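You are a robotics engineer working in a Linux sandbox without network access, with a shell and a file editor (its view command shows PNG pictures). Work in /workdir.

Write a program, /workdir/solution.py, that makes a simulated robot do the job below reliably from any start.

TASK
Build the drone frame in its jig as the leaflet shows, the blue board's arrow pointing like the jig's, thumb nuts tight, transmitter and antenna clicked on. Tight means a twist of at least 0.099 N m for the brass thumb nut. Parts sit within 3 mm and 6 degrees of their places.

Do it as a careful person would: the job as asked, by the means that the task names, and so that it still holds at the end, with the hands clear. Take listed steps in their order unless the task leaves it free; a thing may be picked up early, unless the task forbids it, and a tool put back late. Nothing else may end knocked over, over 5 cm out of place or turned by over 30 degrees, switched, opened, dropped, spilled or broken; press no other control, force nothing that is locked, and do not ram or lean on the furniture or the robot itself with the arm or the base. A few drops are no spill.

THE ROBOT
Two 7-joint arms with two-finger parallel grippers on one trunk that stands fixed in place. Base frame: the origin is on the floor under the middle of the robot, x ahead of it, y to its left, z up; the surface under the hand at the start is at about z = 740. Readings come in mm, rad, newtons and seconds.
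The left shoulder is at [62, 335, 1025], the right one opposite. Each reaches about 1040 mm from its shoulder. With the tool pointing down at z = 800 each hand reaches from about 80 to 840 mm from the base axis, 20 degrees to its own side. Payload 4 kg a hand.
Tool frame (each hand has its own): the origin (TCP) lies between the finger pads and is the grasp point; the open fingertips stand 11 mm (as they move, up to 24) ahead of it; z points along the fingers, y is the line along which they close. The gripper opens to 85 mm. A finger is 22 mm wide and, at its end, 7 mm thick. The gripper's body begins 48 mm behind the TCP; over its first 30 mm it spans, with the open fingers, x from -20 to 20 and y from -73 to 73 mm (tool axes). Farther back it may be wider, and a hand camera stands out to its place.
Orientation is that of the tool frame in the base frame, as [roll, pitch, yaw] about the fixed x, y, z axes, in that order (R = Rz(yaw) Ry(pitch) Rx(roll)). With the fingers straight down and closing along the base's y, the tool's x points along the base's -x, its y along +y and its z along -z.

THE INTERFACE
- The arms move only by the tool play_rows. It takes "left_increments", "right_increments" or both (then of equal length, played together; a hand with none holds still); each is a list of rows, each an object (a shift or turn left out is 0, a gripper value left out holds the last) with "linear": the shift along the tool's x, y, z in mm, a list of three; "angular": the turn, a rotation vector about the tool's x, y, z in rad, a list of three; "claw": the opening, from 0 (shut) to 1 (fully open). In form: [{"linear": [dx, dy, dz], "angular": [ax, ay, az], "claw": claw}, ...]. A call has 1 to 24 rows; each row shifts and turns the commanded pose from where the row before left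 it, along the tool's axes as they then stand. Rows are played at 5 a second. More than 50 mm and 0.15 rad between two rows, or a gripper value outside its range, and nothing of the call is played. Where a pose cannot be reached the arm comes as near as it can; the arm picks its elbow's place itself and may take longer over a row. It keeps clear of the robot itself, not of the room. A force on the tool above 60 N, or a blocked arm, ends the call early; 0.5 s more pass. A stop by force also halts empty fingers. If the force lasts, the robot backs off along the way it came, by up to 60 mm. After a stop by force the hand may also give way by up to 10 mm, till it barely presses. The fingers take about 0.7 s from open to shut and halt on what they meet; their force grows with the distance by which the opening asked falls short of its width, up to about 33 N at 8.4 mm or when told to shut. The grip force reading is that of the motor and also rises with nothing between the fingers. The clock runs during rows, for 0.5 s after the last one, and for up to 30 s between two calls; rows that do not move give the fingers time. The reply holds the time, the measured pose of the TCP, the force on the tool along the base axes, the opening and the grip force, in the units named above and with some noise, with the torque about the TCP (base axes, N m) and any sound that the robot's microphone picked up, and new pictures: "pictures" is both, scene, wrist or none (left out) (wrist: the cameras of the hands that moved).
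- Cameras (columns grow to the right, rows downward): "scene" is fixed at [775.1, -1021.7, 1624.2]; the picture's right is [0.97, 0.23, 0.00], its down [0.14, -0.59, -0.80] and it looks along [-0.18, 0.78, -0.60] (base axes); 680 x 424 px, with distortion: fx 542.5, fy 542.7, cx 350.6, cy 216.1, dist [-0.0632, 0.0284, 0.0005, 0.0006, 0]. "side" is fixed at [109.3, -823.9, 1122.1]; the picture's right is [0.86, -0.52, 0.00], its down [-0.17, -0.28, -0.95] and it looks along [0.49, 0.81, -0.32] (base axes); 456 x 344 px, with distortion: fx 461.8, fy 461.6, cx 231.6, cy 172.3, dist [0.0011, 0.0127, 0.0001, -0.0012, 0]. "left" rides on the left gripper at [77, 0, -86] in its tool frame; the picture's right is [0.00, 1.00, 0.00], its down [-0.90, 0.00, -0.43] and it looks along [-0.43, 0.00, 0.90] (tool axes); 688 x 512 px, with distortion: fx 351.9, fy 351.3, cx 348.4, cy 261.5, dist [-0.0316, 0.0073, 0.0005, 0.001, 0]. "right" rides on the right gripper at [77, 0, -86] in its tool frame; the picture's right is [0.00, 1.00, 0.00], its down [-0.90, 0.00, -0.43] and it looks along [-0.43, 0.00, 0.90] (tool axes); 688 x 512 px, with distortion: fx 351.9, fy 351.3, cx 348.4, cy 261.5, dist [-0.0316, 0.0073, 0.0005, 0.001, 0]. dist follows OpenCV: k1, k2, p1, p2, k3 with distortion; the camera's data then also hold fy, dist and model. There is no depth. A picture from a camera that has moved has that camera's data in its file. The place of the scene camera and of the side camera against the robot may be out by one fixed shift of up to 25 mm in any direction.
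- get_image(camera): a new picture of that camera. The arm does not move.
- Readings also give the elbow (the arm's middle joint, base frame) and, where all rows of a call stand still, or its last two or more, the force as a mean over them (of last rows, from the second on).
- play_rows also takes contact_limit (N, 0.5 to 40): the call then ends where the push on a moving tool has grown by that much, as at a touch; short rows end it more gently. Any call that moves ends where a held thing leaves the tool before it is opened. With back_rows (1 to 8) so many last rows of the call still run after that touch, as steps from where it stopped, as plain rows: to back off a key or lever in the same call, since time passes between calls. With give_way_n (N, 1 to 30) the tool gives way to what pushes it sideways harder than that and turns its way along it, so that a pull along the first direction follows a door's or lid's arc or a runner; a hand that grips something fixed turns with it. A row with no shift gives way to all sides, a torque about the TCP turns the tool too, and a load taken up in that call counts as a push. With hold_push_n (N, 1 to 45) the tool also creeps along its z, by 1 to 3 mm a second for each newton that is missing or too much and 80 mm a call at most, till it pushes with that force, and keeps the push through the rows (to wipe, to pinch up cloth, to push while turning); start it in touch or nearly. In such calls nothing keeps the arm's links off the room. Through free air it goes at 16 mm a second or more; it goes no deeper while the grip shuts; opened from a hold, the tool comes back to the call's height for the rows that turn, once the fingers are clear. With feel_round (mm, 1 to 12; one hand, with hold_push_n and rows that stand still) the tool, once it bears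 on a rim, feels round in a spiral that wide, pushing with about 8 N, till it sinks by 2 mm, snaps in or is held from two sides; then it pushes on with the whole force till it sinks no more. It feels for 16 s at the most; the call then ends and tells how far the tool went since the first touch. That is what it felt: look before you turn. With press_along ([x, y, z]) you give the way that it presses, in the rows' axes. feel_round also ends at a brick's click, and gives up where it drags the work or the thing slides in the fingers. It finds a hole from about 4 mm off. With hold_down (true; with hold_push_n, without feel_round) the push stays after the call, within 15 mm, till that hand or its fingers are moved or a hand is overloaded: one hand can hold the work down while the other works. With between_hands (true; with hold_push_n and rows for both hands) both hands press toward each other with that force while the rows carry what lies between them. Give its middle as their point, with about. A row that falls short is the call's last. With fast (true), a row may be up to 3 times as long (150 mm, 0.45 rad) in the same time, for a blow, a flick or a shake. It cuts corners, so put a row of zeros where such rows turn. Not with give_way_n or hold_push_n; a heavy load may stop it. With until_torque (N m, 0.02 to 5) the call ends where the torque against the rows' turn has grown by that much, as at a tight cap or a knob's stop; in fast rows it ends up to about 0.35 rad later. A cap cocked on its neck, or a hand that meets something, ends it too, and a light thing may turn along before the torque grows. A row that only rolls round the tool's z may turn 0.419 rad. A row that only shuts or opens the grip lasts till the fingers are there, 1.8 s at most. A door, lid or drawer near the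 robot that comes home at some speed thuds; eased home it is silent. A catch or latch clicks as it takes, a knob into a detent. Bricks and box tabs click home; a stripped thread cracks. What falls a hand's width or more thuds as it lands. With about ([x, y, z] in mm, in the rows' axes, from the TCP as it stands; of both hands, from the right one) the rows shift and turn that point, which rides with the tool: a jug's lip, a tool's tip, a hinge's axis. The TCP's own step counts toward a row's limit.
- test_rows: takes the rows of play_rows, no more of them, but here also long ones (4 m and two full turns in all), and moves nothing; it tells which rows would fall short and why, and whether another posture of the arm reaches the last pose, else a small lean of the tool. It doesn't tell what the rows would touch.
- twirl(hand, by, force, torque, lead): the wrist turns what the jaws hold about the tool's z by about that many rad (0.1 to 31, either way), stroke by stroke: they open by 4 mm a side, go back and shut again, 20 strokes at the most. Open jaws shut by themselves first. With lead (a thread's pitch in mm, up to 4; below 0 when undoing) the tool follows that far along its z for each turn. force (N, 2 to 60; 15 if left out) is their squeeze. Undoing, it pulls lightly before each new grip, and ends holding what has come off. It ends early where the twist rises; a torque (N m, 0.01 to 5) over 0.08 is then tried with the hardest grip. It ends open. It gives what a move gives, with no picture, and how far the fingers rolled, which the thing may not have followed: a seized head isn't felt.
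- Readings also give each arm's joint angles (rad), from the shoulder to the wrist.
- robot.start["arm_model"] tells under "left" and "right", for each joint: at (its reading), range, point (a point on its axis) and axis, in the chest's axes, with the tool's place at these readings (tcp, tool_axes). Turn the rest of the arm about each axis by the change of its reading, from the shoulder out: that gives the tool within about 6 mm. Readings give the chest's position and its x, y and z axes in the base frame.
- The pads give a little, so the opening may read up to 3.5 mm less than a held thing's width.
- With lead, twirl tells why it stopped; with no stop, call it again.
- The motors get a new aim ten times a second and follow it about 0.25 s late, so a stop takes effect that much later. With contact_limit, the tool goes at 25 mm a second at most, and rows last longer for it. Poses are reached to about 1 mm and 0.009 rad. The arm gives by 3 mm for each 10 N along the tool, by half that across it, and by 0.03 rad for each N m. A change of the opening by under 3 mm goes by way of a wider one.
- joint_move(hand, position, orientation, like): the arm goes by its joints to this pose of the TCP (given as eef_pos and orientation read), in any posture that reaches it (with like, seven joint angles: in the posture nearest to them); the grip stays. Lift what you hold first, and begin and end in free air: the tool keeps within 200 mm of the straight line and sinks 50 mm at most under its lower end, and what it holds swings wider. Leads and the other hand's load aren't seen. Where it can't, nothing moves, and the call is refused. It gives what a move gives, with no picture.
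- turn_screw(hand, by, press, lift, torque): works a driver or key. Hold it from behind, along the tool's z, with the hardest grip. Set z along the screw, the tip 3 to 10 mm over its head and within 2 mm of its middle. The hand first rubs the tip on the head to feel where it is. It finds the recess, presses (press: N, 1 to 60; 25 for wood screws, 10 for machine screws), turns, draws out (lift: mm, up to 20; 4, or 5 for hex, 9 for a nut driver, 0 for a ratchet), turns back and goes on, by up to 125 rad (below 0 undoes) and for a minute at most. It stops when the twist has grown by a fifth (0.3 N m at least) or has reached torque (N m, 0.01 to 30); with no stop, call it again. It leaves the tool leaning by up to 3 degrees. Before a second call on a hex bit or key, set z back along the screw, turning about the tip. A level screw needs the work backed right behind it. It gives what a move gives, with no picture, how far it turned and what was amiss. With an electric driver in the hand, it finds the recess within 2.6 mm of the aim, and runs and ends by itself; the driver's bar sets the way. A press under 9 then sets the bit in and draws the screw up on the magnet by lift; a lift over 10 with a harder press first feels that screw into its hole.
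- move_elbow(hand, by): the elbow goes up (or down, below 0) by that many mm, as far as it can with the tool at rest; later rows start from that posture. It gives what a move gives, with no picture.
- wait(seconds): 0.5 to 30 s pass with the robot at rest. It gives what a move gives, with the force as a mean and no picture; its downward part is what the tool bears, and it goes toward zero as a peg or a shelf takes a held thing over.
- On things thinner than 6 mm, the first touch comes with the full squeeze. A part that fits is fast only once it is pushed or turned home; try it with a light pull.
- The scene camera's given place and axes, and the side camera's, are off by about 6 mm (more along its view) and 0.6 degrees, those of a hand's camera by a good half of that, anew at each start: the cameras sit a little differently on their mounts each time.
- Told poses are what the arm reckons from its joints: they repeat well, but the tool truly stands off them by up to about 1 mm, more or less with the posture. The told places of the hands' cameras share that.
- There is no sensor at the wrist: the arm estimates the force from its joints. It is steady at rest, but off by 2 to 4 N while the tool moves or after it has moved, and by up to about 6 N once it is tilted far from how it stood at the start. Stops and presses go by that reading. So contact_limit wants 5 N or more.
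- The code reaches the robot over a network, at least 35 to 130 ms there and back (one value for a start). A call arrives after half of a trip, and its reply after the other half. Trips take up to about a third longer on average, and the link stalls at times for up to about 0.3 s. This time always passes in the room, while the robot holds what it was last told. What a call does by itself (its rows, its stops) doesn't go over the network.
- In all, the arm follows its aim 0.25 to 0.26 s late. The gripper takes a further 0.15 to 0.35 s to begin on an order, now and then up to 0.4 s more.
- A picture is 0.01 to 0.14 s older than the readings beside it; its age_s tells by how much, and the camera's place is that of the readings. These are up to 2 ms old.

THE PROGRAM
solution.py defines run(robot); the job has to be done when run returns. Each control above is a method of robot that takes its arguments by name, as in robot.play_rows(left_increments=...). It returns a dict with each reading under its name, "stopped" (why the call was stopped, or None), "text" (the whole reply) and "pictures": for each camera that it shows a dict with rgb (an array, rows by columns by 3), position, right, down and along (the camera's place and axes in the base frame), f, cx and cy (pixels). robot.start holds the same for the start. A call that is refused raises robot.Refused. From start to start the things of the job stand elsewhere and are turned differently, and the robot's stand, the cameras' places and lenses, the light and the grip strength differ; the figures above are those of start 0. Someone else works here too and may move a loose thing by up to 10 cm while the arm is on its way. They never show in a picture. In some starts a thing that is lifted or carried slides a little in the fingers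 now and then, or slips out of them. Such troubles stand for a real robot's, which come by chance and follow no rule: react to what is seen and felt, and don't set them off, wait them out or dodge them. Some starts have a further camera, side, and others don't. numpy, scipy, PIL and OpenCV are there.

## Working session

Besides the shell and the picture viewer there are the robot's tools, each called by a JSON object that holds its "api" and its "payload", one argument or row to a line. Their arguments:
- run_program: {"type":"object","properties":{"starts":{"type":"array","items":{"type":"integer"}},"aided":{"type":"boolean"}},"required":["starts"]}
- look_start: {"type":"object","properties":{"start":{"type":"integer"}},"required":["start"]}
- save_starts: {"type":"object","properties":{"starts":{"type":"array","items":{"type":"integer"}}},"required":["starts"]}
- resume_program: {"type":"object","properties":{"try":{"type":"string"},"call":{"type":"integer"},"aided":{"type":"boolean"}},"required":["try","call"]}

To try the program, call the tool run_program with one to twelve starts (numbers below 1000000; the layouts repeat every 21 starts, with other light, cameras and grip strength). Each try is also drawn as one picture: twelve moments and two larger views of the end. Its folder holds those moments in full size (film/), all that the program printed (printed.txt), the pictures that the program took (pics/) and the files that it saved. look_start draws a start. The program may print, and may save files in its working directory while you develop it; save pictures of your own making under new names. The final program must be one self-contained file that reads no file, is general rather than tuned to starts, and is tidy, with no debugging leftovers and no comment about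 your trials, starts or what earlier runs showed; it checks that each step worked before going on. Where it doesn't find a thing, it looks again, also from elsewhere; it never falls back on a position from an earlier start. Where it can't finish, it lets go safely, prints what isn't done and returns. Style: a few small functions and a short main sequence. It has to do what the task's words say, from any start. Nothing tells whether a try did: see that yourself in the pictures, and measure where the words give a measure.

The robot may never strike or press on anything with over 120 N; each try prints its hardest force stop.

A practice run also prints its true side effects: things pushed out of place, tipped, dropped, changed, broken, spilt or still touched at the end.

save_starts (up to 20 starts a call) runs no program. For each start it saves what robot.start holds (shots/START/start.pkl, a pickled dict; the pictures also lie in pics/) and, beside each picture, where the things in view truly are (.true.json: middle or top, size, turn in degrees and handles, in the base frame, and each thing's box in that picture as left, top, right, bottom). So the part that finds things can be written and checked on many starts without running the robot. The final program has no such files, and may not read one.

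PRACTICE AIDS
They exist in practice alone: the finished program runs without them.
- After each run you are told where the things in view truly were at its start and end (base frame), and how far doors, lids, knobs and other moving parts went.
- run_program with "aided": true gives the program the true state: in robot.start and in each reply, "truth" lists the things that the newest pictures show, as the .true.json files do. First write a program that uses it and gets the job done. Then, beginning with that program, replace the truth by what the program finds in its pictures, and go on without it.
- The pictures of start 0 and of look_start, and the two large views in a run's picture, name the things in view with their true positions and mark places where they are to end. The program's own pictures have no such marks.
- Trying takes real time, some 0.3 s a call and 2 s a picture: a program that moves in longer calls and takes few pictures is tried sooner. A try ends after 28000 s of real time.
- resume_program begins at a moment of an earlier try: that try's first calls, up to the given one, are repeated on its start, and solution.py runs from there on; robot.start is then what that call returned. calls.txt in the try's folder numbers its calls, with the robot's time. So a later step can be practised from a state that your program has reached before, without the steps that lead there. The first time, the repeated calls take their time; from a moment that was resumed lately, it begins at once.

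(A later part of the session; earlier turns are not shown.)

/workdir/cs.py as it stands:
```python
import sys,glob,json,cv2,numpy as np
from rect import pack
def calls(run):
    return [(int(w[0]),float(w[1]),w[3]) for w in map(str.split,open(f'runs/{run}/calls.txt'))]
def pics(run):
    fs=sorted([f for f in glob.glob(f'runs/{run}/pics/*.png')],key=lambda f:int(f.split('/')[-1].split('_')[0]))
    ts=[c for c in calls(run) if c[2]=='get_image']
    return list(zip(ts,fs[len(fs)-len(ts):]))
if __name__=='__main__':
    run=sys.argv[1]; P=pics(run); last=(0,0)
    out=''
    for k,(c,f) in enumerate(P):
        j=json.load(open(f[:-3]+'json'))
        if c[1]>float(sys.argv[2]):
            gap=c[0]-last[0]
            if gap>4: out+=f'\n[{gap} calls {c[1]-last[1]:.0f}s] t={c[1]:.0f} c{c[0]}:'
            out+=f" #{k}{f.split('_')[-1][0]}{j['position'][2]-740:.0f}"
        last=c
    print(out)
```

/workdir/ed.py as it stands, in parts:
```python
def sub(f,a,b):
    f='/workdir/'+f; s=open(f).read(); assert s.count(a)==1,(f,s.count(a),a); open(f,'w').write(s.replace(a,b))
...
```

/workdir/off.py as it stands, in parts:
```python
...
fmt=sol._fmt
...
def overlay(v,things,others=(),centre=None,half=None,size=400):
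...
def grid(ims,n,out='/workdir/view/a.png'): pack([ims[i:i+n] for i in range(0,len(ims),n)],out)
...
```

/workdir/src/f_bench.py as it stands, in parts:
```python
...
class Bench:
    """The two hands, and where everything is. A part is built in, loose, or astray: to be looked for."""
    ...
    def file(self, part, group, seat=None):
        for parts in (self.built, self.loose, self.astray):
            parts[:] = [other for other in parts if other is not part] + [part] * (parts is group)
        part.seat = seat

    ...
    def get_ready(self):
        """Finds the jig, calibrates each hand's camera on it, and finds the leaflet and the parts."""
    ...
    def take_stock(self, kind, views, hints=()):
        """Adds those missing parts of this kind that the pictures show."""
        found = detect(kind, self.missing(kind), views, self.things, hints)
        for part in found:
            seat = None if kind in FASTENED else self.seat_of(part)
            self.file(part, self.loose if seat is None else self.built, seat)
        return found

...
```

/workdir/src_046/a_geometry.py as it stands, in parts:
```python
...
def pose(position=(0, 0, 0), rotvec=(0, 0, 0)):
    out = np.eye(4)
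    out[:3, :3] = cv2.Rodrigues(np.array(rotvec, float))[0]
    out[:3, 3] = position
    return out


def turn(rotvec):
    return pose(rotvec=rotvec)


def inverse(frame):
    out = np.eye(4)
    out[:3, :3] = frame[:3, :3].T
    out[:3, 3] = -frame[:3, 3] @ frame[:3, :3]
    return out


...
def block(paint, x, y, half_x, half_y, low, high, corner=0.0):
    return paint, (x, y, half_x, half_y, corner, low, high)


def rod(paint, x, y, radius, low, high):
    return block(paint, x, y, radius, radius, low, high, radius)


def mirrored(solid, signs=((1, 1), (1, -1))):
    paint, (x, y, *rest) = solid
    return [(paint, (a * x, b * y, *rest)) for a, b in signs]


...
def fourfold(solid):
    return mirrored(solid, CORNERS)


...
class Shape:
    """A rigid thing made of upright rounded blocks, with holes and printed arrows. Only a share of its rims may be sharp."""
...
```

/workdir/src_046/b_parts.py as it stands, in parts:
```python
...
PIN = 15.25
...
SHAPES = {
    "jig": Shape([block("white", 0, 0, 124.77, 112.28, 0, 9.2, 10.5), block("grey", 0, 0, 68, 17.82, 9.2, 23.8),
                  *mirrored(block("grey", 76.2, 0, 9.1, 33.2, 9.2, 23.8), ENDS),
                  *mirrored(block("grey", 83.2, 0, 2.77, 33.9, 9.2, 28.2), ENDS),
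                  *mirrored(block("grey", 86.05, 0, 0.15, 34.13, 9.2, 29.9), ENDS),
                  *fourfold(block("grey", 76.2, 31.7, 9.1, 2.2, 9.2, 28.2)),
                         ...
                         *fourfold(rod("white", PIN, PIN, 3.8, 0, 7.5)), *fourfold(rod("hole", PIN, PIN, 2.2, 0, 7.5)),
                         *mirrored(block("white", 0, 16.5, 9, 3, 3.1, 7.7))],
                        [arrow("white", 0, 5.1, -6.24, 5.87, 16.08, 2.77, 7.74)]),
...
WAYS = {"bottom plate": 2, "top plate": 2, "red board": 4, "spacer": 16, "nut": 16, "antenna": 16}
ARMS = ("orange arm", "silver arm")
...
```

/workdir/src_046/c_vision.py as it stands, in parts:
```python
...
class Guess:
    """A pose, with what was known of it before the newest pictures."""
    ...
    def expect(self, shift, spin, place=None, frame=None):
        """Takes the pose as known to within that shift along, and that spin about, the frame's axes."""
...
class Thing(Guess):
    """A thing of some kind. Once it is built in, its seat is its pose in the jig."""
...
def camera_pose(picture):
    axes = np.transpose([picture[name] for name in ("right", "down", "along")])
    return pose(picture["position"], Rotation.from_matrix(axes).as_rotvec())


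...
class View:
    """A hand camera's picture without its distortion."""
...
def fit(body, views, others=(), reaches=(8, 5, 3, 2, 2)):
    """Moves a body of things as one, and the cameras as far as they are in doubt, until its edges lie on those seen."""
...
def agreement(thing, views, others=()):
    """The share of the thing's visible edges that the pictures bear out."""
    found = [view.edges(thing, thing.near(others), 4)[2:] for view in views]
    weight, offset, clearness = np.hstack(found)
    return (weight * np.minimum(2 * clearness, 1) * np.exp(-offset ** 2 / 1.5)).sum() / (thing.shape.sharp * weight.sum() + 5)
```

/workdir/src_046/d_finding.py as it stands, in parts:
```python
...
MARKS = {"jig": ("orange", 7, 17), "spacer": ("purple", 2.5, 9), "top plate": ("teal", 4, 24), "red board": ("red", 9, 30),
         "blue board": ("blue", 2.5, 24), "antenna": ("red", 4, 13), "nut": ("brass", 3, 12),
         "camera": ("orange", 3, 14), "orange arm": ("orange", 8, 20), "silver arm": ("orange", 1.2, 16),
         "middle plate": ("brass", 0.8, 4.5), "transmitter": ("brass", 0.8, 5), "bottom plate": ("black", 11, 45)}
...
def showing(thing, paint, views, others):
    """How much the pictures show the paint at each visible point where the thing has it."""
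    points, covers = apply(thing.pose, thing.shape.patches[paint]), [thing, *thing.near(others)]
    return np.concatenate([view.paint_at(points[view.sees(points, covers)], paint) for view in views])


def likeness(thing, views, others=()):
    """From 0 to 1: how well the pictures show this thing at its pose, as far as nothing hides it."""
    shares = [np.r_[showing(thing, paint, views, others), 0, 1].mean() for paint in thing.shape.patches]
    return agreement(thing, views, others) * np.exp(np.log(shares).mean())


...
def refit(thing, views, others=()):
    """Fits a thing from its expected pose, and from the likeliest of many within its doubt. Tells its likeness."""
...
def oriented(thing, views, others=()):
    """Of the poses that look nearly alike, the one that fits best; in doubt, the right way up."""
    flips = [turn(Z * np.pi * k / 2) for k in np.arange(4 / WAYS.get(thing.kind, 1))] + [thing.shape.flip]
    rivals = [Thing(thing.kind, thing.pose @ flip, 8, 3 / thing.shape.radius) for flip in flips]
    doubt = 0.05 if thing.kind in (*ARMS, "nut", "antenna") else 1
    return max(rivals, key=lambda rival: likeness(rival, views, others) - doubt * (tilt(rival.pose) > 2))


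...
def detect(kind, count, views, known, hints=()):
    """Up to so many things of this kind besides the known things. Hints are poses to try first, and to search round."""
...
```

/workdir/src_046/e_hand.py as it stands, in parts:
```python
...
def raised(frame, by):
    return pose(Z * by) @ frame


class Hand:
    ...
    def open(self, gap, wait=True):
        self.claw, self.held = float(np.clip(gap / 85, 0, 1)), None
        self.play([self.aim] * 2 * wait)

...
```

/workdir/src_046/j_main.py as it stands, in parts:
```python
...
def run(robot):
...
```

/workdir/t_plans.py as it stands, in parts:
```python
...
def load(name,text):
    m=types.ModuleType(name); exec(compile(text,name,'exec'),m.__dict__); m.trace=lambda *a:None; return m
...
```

View /workdir/view/a.png

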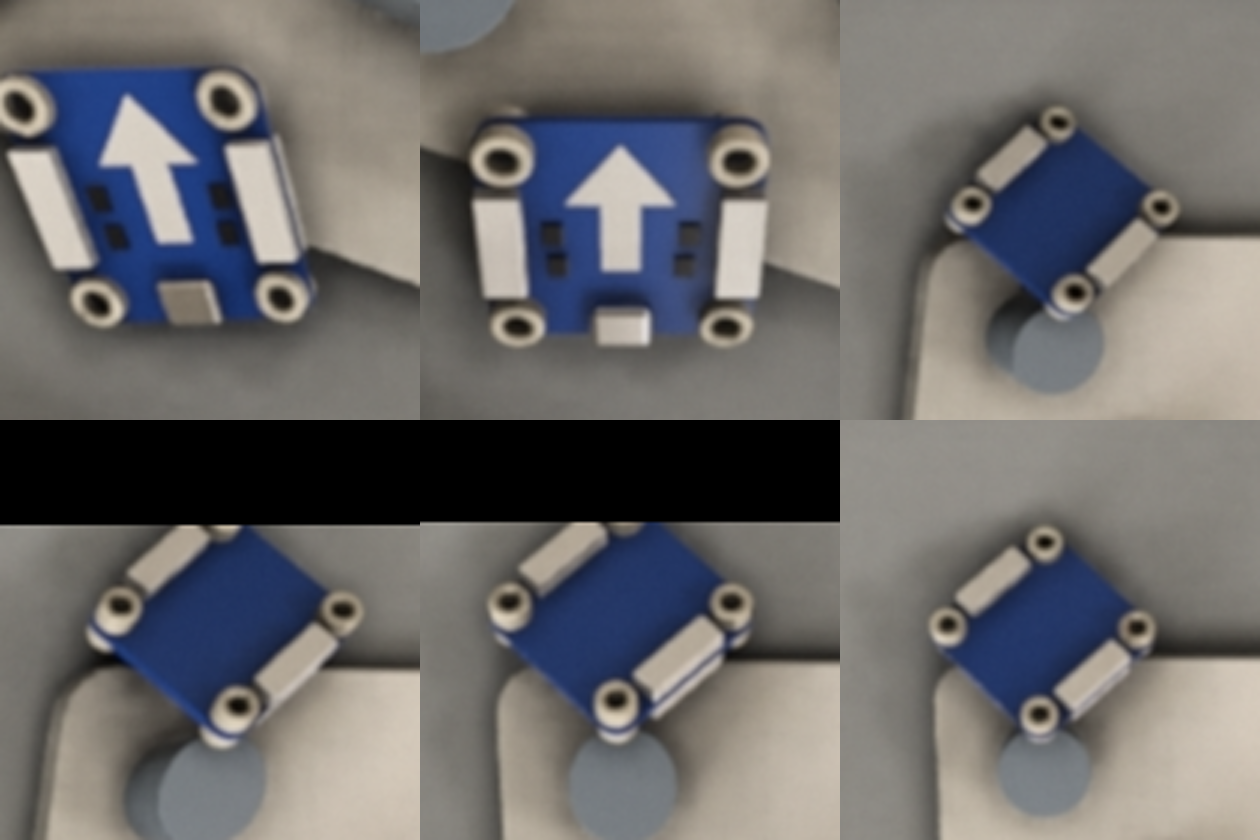

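```bash
cd /workdir; sed -n '/^def block/,$p' src/a_geometry.py; sed -n 110,200p src/c_vision.py
```

```text
def block(paint, x, y, half_x, half_y, low, high, corner=0.0):
    return paint, (x, y, half_x, half_y, corner, low, high)


def rod(paint, x, y, radius, low, high):
    return block(paint, x, y, radius, radius, low, high, radius)


def mirrored(solid, signs=((1, 1), (1, -1))):
    paint, (x, y, *rest) = solid
    return [(paint, (a * x, b * y, *rest)) for a, b in signs]


CORNERS = np.array([(1, 1), (-1, 1), (-1, -1), (1, -1)])


def fourfold(solid):
    return mirrored(solid, CORNERS)


def arrow(paint, y, z, tail, neck, tip, shaft, head):
    side = [(tail, shaft), (neck, shaft), (neck, head)]
    outline = [(x, -w) for x, w in side] + [(tip, 0)] + side[::-1]
    return paint, np.array([(x, y + w, z) for x, w in outline], float)


def spread(length, step, least=0):
    """Evenly spaced fractions of a length."""
    count = max(least, int(length / step + 0.63))
    return (np.arange(count) + 0.5) / max(count, 1)


def outline(solid, step):
    """Points round a solid's ground plan, and their outward normals."""
    x, y, half_x, half_y, corner = solid[:5]
    hubs = (x, y) + CORNERS * (half_x - corner, half_y - corner)
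    points, normals = [], []
    for k in range(4):
        arc = (k + spread(corner * np.pi / 2, step, 3 * (corner > 1))) * np.pi / 2
        along = spread(norm(hubs[k] - hubs[k - 1]), step)[:, None]
        angles = np.r_[np.full(len(along), k * np.pi / 2), arc]
        normals.append(np.c_[np.cos(angles), np.sin(angles)])
        centres = np.r_[hubs[k - 1] + along * (hubs[k] - hubs[k - 1]), np.tile(hubs[k], (len(arc), 1))]
        points.append(centres + corner * normals[-1])
    return np.vstack(points), np.vstack(normals)


def plan_distance(solids, x, y):
    """Signed distance from the solids' ground plans."""
    dx = np.abs(x - solids[:, 0]) - solids[:, 2] + solids[:, 4]
    dy = np.abs(y - solids[:, 1]) - solids[:, 3] + solids[:, 4]
    return np.hypot(np.maximum(dx, 0), np.maximum(dy, 0)) + np.minimum(np.maximum(dx, dy), 0) - solids[:, 4]


def distance(solids, points):
    """Signed distance of each point from the nearest solid."""
    flat = plan_distance(solids, points[:, :1], points[:, 1:2])
    up = np.maximum(solids[:, 5] - points[:, 2:], points[:, 2:] - solids[:, 6])
    return (np.hypot(np.maximum(flat, 0), np.maximum(up, 0)) + np.minimum(np.maximum(flat, up), 0)).min(1)


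def hidden(solids, points, eye):
    """Tells for each point whether a solid lies between it and the eye."""
    rays = eye - points + 1e-9
    low = np.c_[solids[:, :2] - solids[:, 2:4], solids[:, 5]]
    high = np.c_[solids[:, :2] + solids[:, 2:4], solids[:, 6]]
    enter, leave = 0.0, 1.0
    for k in range(3):
        a, b = ((side[:, k] - points[:, k, None]) / rays[:, k, None] for side in (low, high))
        enter, leave = np.maximum(enter, np.minimum(a, b)), np.minimum(leave, np.maximum(a, b))
    i, j = np.nonzero(enter < leave)
    start, ray = points[i, :2], rays[i, :2]
    nearest = ((solids[j, :2] - start) * ray).sum(1) / (ray * ray).sum(1)
    out = np.zeros(len(points), bool)
    for t in (np.clip(nearest, enter[i, j], leave[i, j]), (enter[i, j] + leave[i, j]) / 2):
        out[i[plan_distance(solids[j], *(start + t[:, None] * ray).T) < 0]] = True
    return out


class Shape:
    """A rigid thing made of upright rounded blocks, with holes and printed arrows. Only a share of its rims may be sharp."""

    def __init__(self, pieces, arrows=(), step=2.0, sharp=1.0):
        self.pieces, self.arrows, self.sharp = pieces, arrows, sharp
        self.solids = np.array([solid for paint, solid in pieces if paint != "hole"], float)
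        rims = [self.rim(paint, solid, top, step) for paint, solid in pieces if paint for top in (1, 0)]
        self.rims = np.vstack([np.zeros((0, 10))] + rims + [self.printed(corners, step) for _, corners in arrows])
        self.flanks = np.array([(*(s[:2] + signs * (s[2:4] - s[4])), s[5] + f * (s[6] - s[5]), s[4], *signs)
                                for s in (np.array(solid) for paint, solid in pieces if paint not in (None, "hole"))
                                for signs in CORNERS for f in spread(s[6] - s[5], step, 1)] * 2)
        self.skin = np.vstack([np.c_[ring, np.full(len(ring), z)] for s in self.solids
                               for ring in [outline(s, 5)[0]]
                               for z in np.linspace(s[5], s[6], 2 + int((s[6] - s[5]) / 5))])
        self.middle = (self.skin.min(0) + self.skin.max(0)) / 2
        self.radius = norm(self.skin - self.middle).max()
        self.flip = pose(2 * self.middle * Z, X * np.pi)

    @cached_property
    def patches(self):
        """Some points on each paint, and some on the upper edges."""
        found = {"edge": [self.rims[self.rims[:, 8] > 0, :3] + 0.15 * self.rims[self.rims[:, 8] > 0, 6:9]]}
        holes = np.array([solid for paint, solid in self.pieces if paint == "hole"]).reshape(-1, 7)
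        for paint, solid in self.pieces:
            ring, normals = outline(solid, 2)
            plan = solid[:2] + RANDOM.uniform(-1, 1, (int(solid[2] * solid[3]), 2)) * solid[2:4]
            plan = plan[plan_distance(np.array([solid]), *plan.T) < -0.5]
            points = np.vstack([np.c_[plan, np.full(len(plan), solid[6] + 0.15)]]
                               + [np.c_[ring + 0.1 * normals, np.full(len(ring), z)]
                                  for z in np.arange(solid[5] + 1.5, solid[6] - 1, 3)])
            points = points[(distance(self.solids, points) > 0) & (distance(self.solids, points + 4 * Z) > 0)
                            & (plan_distance(holes, points[:, :1], points[:, 1:2]) > 0.5).all(1)]
            for ink, corners in self.arrows:
                inked = np.array([cv2.pointPolygonTest(np.float32(corners[:, :2]), p[:2], False) > 0 for p in points])
                found.setdefault(ink, []).append(points[inked > 0])
                points = points[inked == 0]
            if paint not in (None, "hole"):
                found.setdefault(paint, []).append(points)
        if len(holes) and self.radius < 25:
            found["hole"] = [holes[:, [0, 1, 6]] + (*corner * 0.4, 0.15) for corner in CORNERS]
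        return {paint: RANDOM.permutation(np.vstack(points))[:70 if paint == "edge" else 35]
                for paint, points in found.items()}

    def rim(self, paint, solid, top, step):
        """Rows of point, tangent, way out of the material and weight along an upper or lower edge."""
        ring, normals = outline(solid, step)
        ones, up = np.ones(len(ring)), 2 * top - 1
        points = np.c_[ring, solid[5 + top] * ones]
        out = np.c_[-normals if paint == "hole" else normals, up * ones]
        weight = (2 if paint == "hole" else 1) * (1 if solid[5 + top] else 0.3)
        rows = np.c_[points, -normals[:, 1], normals[:, 0], 0 * ones, out, weight * ones]
        if paint == "hole":
            return rows
        rows[distance(self.solids, points + out * 0.1) < 0, 8] *= -1
        return rows[distance(self.solids, points + out * (0.1, 0.1, -0.1)) > 0]

    @staticmethod
    def printed(corners, step):
        return np.array([(*(a + f * (b - a)), *unit(b - a), *Z, 1) for a, b in zip(corners, np.roll(corners, 1, 0))
                         for f in spread(norm(b - a), step * 0.7)])

    def edges(self, eye):
        """The rims, and the upright outlines as they are seen from eye; those not there have no weight."""
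        hubs, radius, signs = self.flanks[:, :3], self.flanks[:, 3], self.flanks[:, 4:]
        to_eye = eye[:2] - hubs[:, :2]
        side = np.repeat((1, -1), len(hubs) // 2)
        bearing = np.arctan2(to_eye[:, 1], to_eye[:, 0]) + side * np.arccos(np.minimum(radius / norm(to_eye), 1))
        out = np.c_[np.cos(bearing), np.sin(bearing), 0 * bearing]
        steep = np.minimum(1.4 * norm(to_eye) / norm(eye - hubs), 1)
        weight = (out[:, :2] * signs >= 0).all(1) * (norm(to_eye) > radius + 5) * steep
        flanks = np.c_[hubs + radius[:, None] * out, np.tile(Z, (len(hubs), 1)), out, weight]
        return np.vstack([self.rims, flanks])

    def spot(self, pixels, height):
        """Where the rays through these pixels reach that height."""
        eye, pixels = self.camera[:3, 3], np.atleast_2d(pixels)
        rays = apply(self.camera, np.c_[(pixels - self.centre) / self.focal, np.ones(len(pixels))]) - eye
        return eye + rays * (height - eye[2]) / np.minimum(rays[:, 2:], -1e-3)

    def sees(self, points, things=()):
        eye = self.camera[:3, 3]
        seen, rays = (np.abs(self.pixels(points) - self.size / 2) < self.size / 2 - 8).all(1), unit(points - eye)
        for place, shape in [(self.tool, self.fingers)] + [(thing.pose, thing.shape) for thing in things]:
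            middle = apply(place, shape.middle) - eye
            near = seen & ((rays @ middle) ** 2 > middle @ middle - shape.radius ** 2)
            if near.any():
                back = inverse(place)
                seen[near] = ~hidden(shape.solids, apply(back, points[near]), apply(back, eye))
        return seen

    def edges(self, thing, others, reach):
        """The thing's visible edge points and, across each, the offset and clearness of the nearest edge seen."""
        rows = thing.shape.edges(apply(inverse(thing.pose), self.camera[:3, 3]))
        rows = rows[rows[:, 9] > 0]
        rows = rows[self.sees(apply(thing.pose, rows[:, :3] + 0.15 * rows[:, 6:9]), [thing, *others])]
        points = apply(thing.pose, rows[:, :3])
        pixels = self.pixels(points)
        along = unit(self.pixels(apply(thing.pose, rows[:, :3] + 0.1 * rows[:, 3:6])) - pixels)
        across = along[:, ::-1] * (1, -1)
        steps = np.arange(-reach - 1.5, reach + 1.6, 0.5)
        lines = pixels[:, None] + steps[:, None] * across[:, None]
        profile = sum(sample(self.lab, lines + k * along[:, None]) for k in (-1, 0, 1)) / 3
        slope = norm(profile[:, 2:] - profile[:, :-2])
        before, here, after, steps = slope[:, :-2], slope[:, 1:-1], slope[:, 2:], steps[2:-2]
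        merit = (here >= before) * (here > after) * np.sqrt(here) * np.exp(-1.4 * (steps / reach) ** 2)
        best = np.arange(len(rows)), merit.argmax(1)
        bend = np.minimum(before[best] - 2 * here[best] + after[best], -1e-6)
        offset = steps[best[1]] + np.clip((before[best] - after[best]) / bend, -1, 1) / 4
        return points, across, rows[:, 9], offset, (merit[best] > 0) * np.clip(here[best] / 4 - 0.2, 0, 1)

    def levers(self, points, across):
        """How the points move across their edges in the picture when they move in the room."""
        camera = self.camera
        local = apply(inverse(camera), points)
        flat = across * self.focal / local[:, 2:]
        return np.c_[flat, -(flat * local[:, :2]).sum(1) / local[:, 2]] @ camera[:3, :3].T


def sample(image, pixels):
    if not pixels.size:
        return np.zeros(pixels.shape[:2] + image.shape[2:])
    return cv2.remap(image, pixels.astype(np.float32, order="C"), None, cv2.INTER_CUBIC, borderMode=cv2.BORDER_REPLICATE)


def fit(body, views, others=(), reaches=(8, 5, 3, 2, 2)):
    """Moves a body of things as one, and the cameras as far as they are in doubt, until its edges lie on those seen."""
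    guesses = [body[0], *(view.error for view in views), *dict.fromkeys(view.hand.mounting for view in views)]
    slots = dict(zip(guesses, np.arange(6 * len(guesses)).reshape(-1, 6)))
    neighbours = {thing: thing.near(others) for thing in body}
    trust = block_diag(*(np.linalg.inv(guess.doubt @ guess.doubt.T) for guess in guesses))
    for reach in reaches:
        normal, pull = trust.copy(), trust @ np.concatenate([difference(g.expected, g.pose) for g in guesses])
        for view, thing in product(views, body):
            points, across, weight, offset, clearness = view.edges(thing, neighbours[thing], reach)
            levers, camera = view.levers(points, across), view.camera
            by_camera = -np.c_[levers @ camera[:3, :3], np.cross(points - camera[:3, 3], levers) @ camera[:3, :3]]
            rows = np.c_[levers, np.cross(points - body[0].pose[:3, 3], levers), by_camera, by_camera]
            weight = weight * clearness / (1 + (4 * offset / reach) ** 2)
            index = np.r_[slots[body[0]], slots[view.error], slots[view.hand.mounting]]
            normal[np.ix_(index, index)] += rows.T @ (rows * weight[:, None])
            pull[index] += rows.T @ (weight * offset)
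        step, back = np.linalg.solve(normal, pull), inverse(body[0].pose)
        for guess in guesses:
            guess.pose = nudged(guess.pose, step[slots[guess]])
        for thing in body[1:]:
            thing.pose = body[0].pose @ back @ thing.pose


def agreement(thing, views, others=()):
    """The share of the thing's visible edges that the pictures bear out."""
    found = [view.edges(thing, thing.near(others), 4)[2:] for view in views]
    weight, offset, clearness = np.hstack(found)
    return (weight * np.minimum(2 * clearness, 1) * np.exp(-offset ** 2 / 1.5)).sum() / (thing.shape.sharp * weight.sum() + 5)
```

{"api": "save_starts", "payload": {
  "starts": [238,239]
}}

```text
shots/238: start.pkl, pics/000_scene.true.json, pics/000_right.true.json, pics/000_left.true.json, pics/000_side.true.json
shots/239: start.pkl, pics/000_scene.true.json, pics/000_right.true.json, pics/000_left.true.json, pics/000_side.true.json
```

```bash
cd /workdir; export OMP_NUM_THREADS=1; python - <<'E'
from ed import *
sub('src/b_parts.py','block("white", 0, 16.5, 9, 3, 3.1, 7.7)','block("white", 0, 16.5, 9, 3, 0, 7.7)')
sub('src/d_finding.py','(*ARMS, "nut", "antenna") else 1','(*ARMS, "nut", "antenna", "blue board") else 1')
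E
python build.py; cat > rep.py <<'E'
# rebuild a bench from the pictures of a final-build run
from off import *
from cs import pics
import json,os
def picture(f):
    p=json.load(open(f[:-3]+'json')); p['rgb']=cv2.imread(f)[...,::-1].copy(); return p
def view_of(b,f,gap=85):
    h=b.hands['right' in f]; p=picture(f); h.tool=camera_pose(p)@inverse(h.mount); h.gap=gap; return View(h,p)
def rebuilt(run):
    P=pics(run); robot=types.SimpleNamespace(start=pickle.load(open(f'shots/{run[-3:]}/start.pkl','rb'))); b=Bench(robot); it=iter(P)
    for h in b.hands:
        h.look_at=lambda *a: view_of(b,next(it)[1]); h.park=lambda:None; h.open=lambda *a,**k:None
    c=f'/tmp/{run}.pkl'
    if not os.path.exists(c):
        b.get_ready()
        pickle.dump(([(t.kind,t.pose) for t in b.things],[(h.mounting.pose,h.grey,h.edge,h.fence) for h in b.hands]),open(c,'wb'))
    else:
        T,H=pickle.load(open(c,'rb')); T=[Thing(*a) for a in T]; b.fixed,b.loose,b.jig,b.home=T[:2],T[2:],T[0],T[0].pose; b.surveyed=[Thing(t.kind,t.pose) for t in b.loose]
        for h,(m,h.grey,h.edge,h.fence) in zip(b.hands,H): h.mounting=Guess(m,1e-4,1e-6)
        b.views=[view_of(b,f) for _,f in P[:18]]
    return b,P
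if __name__=='__main__':
    import sys; b,P=rebuilt(sys.argv[1]); print(fmt(b.things))
E
(timeout 300 python rep.py 046_start238 > /tmp/r238.txt 2>&1 &) ; timeout 300 python rep.py 046_start239 | tr '>' '\n' | grep -E "blue|plate|jig"
cat > t_blue.py <<'E'
from rep import *
b,P=rebuilt('046_start239'); part=next(t for t in b.loose if t.kind=='blue board'); b.file(part,b.astray)
vs=[view_of(b,f) for _,f in P[-4:]]
for v in vs: v.error.expect(0.2,0.0007)
sol.trace=lambda w,*a: print(w,fmt(a))
t=time.time(); print(fmt(b.take_stock('blue board',vs,[raised(part.pose,100)])),time.time()-t)
E
python t_blue.py
```

```text
1779 lines
[<jig [637.20 99.06 740.17 y-90.0 t0.0,0.0]
, <top plate [693.82 330.98 753.05 y-110.5 t-0.0,0.4]
, <blue board [688.25 223.25 748.76 y-66.2 t-21.7,-0.3]
, <middle plate [640.92 376.90 753.92 y25.5 t-0.2,-0.7]
, <bottom plate [447.88 141.58 738.66 y119.6 t-0.3,-1.2]
candidate [<blue board [688.39 223.04 849.16 y-157.0 t-21.0,1.0]>, 0.01, 4]
candidate [<blue board [754.33 191.63 766.20 y104.8 t28.2,52.9]>, 0.11, 4]
candidate [<blue board [751.23 194.49 758.60 y99.6 t-6.8,41.3]>, 0.14, 4]
candidate [<blue board [755.51 203.04 746.64 y-89.8 t15.0,22.1]>, 0.12, 4]
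candidate [<blue board [749.39 194.87 761.58 y105.9 t-4.7,49.6]>, 0.15, 4]
candidate [<blue board [750.73 201.46 765.41 y-33.2 l-25.8,-60.5]>, 0.16, 4]
candidate [<blue board [753.70 198.59 747.60 y-44.8 t-2.7,5.4]>, 0.18, 4]
candidate [<blue board [753.09 197.27 751.36 y-43.9 t-15.2,18.6]>, 0.21, 4]
candidate [<blue board [750.12 199.86 766.66 y-144.8 t-55.9,-70.4]>, 0.11, 4]
candidate [<blue board [753.72 202.64 761.53 y-14.5 t-41.9,-80.2]>, 0.14, 4]
[] 5.41541314125061
```

```bash
cd /workdir; export OMP_NUM_THREADS=1; cat > t_blue2.py <<'E'
from rep import *
b,P=rebuilt('046_start239'); part=next(t for t in b.loose if t.kind=='blue board'); b.file(part,b.astray)
vs=[view_of(b,f) for _,f in P[-4:]]
for v in vs: v.error.expect(0.2,0.0007)
S=SHAPES['blue board']; SHAPES['back']=Shape([p for p in S.pieces if p[0]!='metal']); MARKS['back']=MARKS['blue board']; WAYS['back']=2
sol.trace=lambda w,*a: print(w,fmt(a))
t=detect('back',1,vs,b.things,[raised(part.pose,100)])[0]
print(fmt(t),likeness(t,vs),agreement(t,vs),{p:showing(t,p,vs,[]).mean().round(2) for p in t.shape.patches})
for fl in (pose(),turn(Z*np.pi),S.flip,S.flip@turn(Z*np.pi)):
    u=Thing('blue board',t.pose@fl,2,0.1); a=likeness(u,vs); fit([u],vs); print(fmt(u),a,likeness(u,vs),agreement(u,vs))
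grid([overlay(v,[t],half=60) for v in vs],4)
E
python t_blue2.py
```

```text
candidate [<back [688.09 224.14 849.10 y23.5 t-19.9,1.9]>, 0.01, 4]
candidate [<back [755.72 196.53 748.43 y136.1 t-0.3,12.4]>, 0.35, 4]
candidate [<back [754.35 196.59 749.45 y137.8 t-1.5,27.2]>, 0.39, 4]
candidate [<back [754.63 195.43 749.16 y134.7 t-11.6,21.4]>, 0.36, 4]
candidate [<back [755.98 200.86 759.08 y153.9 t-47.9,-75.8]>, 0.21, 4]
candidate [<back [750.79 195.83 751.77 y-37.8 t-8.4,44.9]>, 0.22, 4]
candidate [<back [754.95 196.72 746.19 y137.6 t1.3,18.4]>, 0.33, 4]
candidate [<back [754.20 196.66 748.39 y133.9 t-0.7,24.2]>, 0.37, 4]
candidate [<back [755.71 198.47 749.80 y133.9 t13.6,15.3]>, 0.34, 4]
candidate [<back [745.70 208.90 758.29 y127.4 t61.8,61.8]>, 0.18, 4]
candidate [<back [747.16 205.27 757.37 y135.4 t37.1,60.0]>, 0.24, 4]
<back [754.35 196.59 749.45 y137.8 t-1.5,27.2]> 0.3559269298363113 0.5169909385441059 {'edge': np.float64(0.91), 'blue': np.float64(0.84), 'white': np.float64(0.43)}
<blue board [753.86 196.20 750.22 y136.0 t-4.0,31.0]> 0.1573849313355645 0.17221199654014369 0.4319695227462322
<blue board [753.92 196.17 750.28 y-43.7 t-4.0,30.2]> 0.10387351255104582 0.11195647383564351 0.4400107701948965
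<blue board [758.14 196.77 758.02 y135.0 l-4.2,31.2]> 0.24584759732971093 0.29670010254782453 0.6279507141616814
<blue board [758.20 196.71 757.97 y-45.1 l-4.0,31.3]> 0.23979339910310926 0.3039591383322311 0.6086199236583931
```

View /workdir/view/a.png

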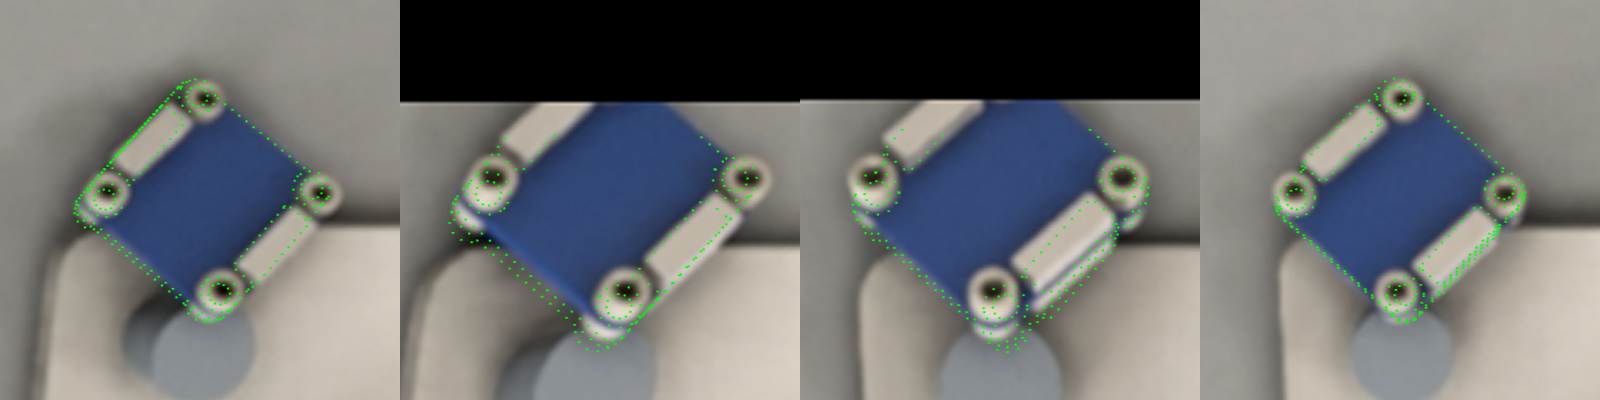

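```bash
cd /workdir; export OMP_NUM_THREADS=1; cat > t_blue3.py <<'E'
from rep import *
b,P=rebuilt('046_start239')
vs=[view_of(b,f) for _,f in P[-4:]]; ups=[view_of(b,f,g) for (_,f),g in zip(P[-6:-4],(85,50))]
for v in vs+ups: v.error.expect(0.4,0.001)
def shape(q,front):
    lo,hi,y,hx,hy,c0,c1,g,r=q
    ps=[block("blue", 0, 0, 19.46, 19.46, lo, hi, 3), *fourfold(rod("white", PIN, PIN, r, 0, g)), *fourfold(rod("hole", PIN, PIN, 2.2, 0, g)), *mirrored(block("white", 0, y, hx, hy, c0, c1))]
    return Shape(ps)
q=np.array([3.1,5,16.5,9,3,0.1,7.7,7.5,3.8]); place=pose((753.9,196.2,750.2),np.radians((-4,31,0)))@turn(Z*np.radians(135))
def score(q):
    SHAPES['back']=shape(q,0); t=Thing('back',place,3,0.2); fit([t],vs,(),(4,3,2,2)); return agreement(t,vs),t
best,t=score(q); print(best)
for step in (0.8,0.8,0.4,0.4,0.2):
    for k in range(len(q)):
        for s in (1,-1):
            p=q.copy(); p[k]+=s*step; sc,u=score(p)
            if sc>best+0.002: best,q,t=sc,p,u; place=t.pose; break
    print(round(best,3),q.round(1),fmt(t))
SHAPES['back']=t.shape
up=Thing('blue board',next(t for t in b.loose if t.kind=='blue board').pose,3,0.1); refit(up,ups)
grid([overlay(v,[t],half=50,size=460) for v in (vs[0],vs[2],vs[3])]+[overlay(v,[up],half=70,size=460) for v in ups],3)
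E
python t_blue3.py
```

```text
0.6087379389181616
0.666 [ 3.9  4.2 15.7  9.8  3.   0.9  8.5  7.5  3.8] <back [754.43 197.03 754.36 y133.8 t-2.8,32.5]>
0.698 [ 3.9  3.4 16.5  9.   3.   0.9  7.7  7.5  3.8] <back [754.44 196.72 753.59 y133.7 t-3.6,33.0]>
0.751 [ 3.9  3.4 16.5  9.   3.4  0.9  7.7  7.5  4.2] <back [754.42 196.54 752.67 y133.8 t-3.4,32.6]>
0.751 [ 3.9  3.4 16.5  9.   3.4  0.9  7.7  7.5  4.2] <back [754.42 196.54 752.67 y133.8 t-3.4,32.6]>
0.751 [ 3.9  3.4 16.5  9.   3.4  0.9  7.7  7.5  4.2] <back [754.42 196.54 752.67 y133.8 t-3.4,32.6]>
```

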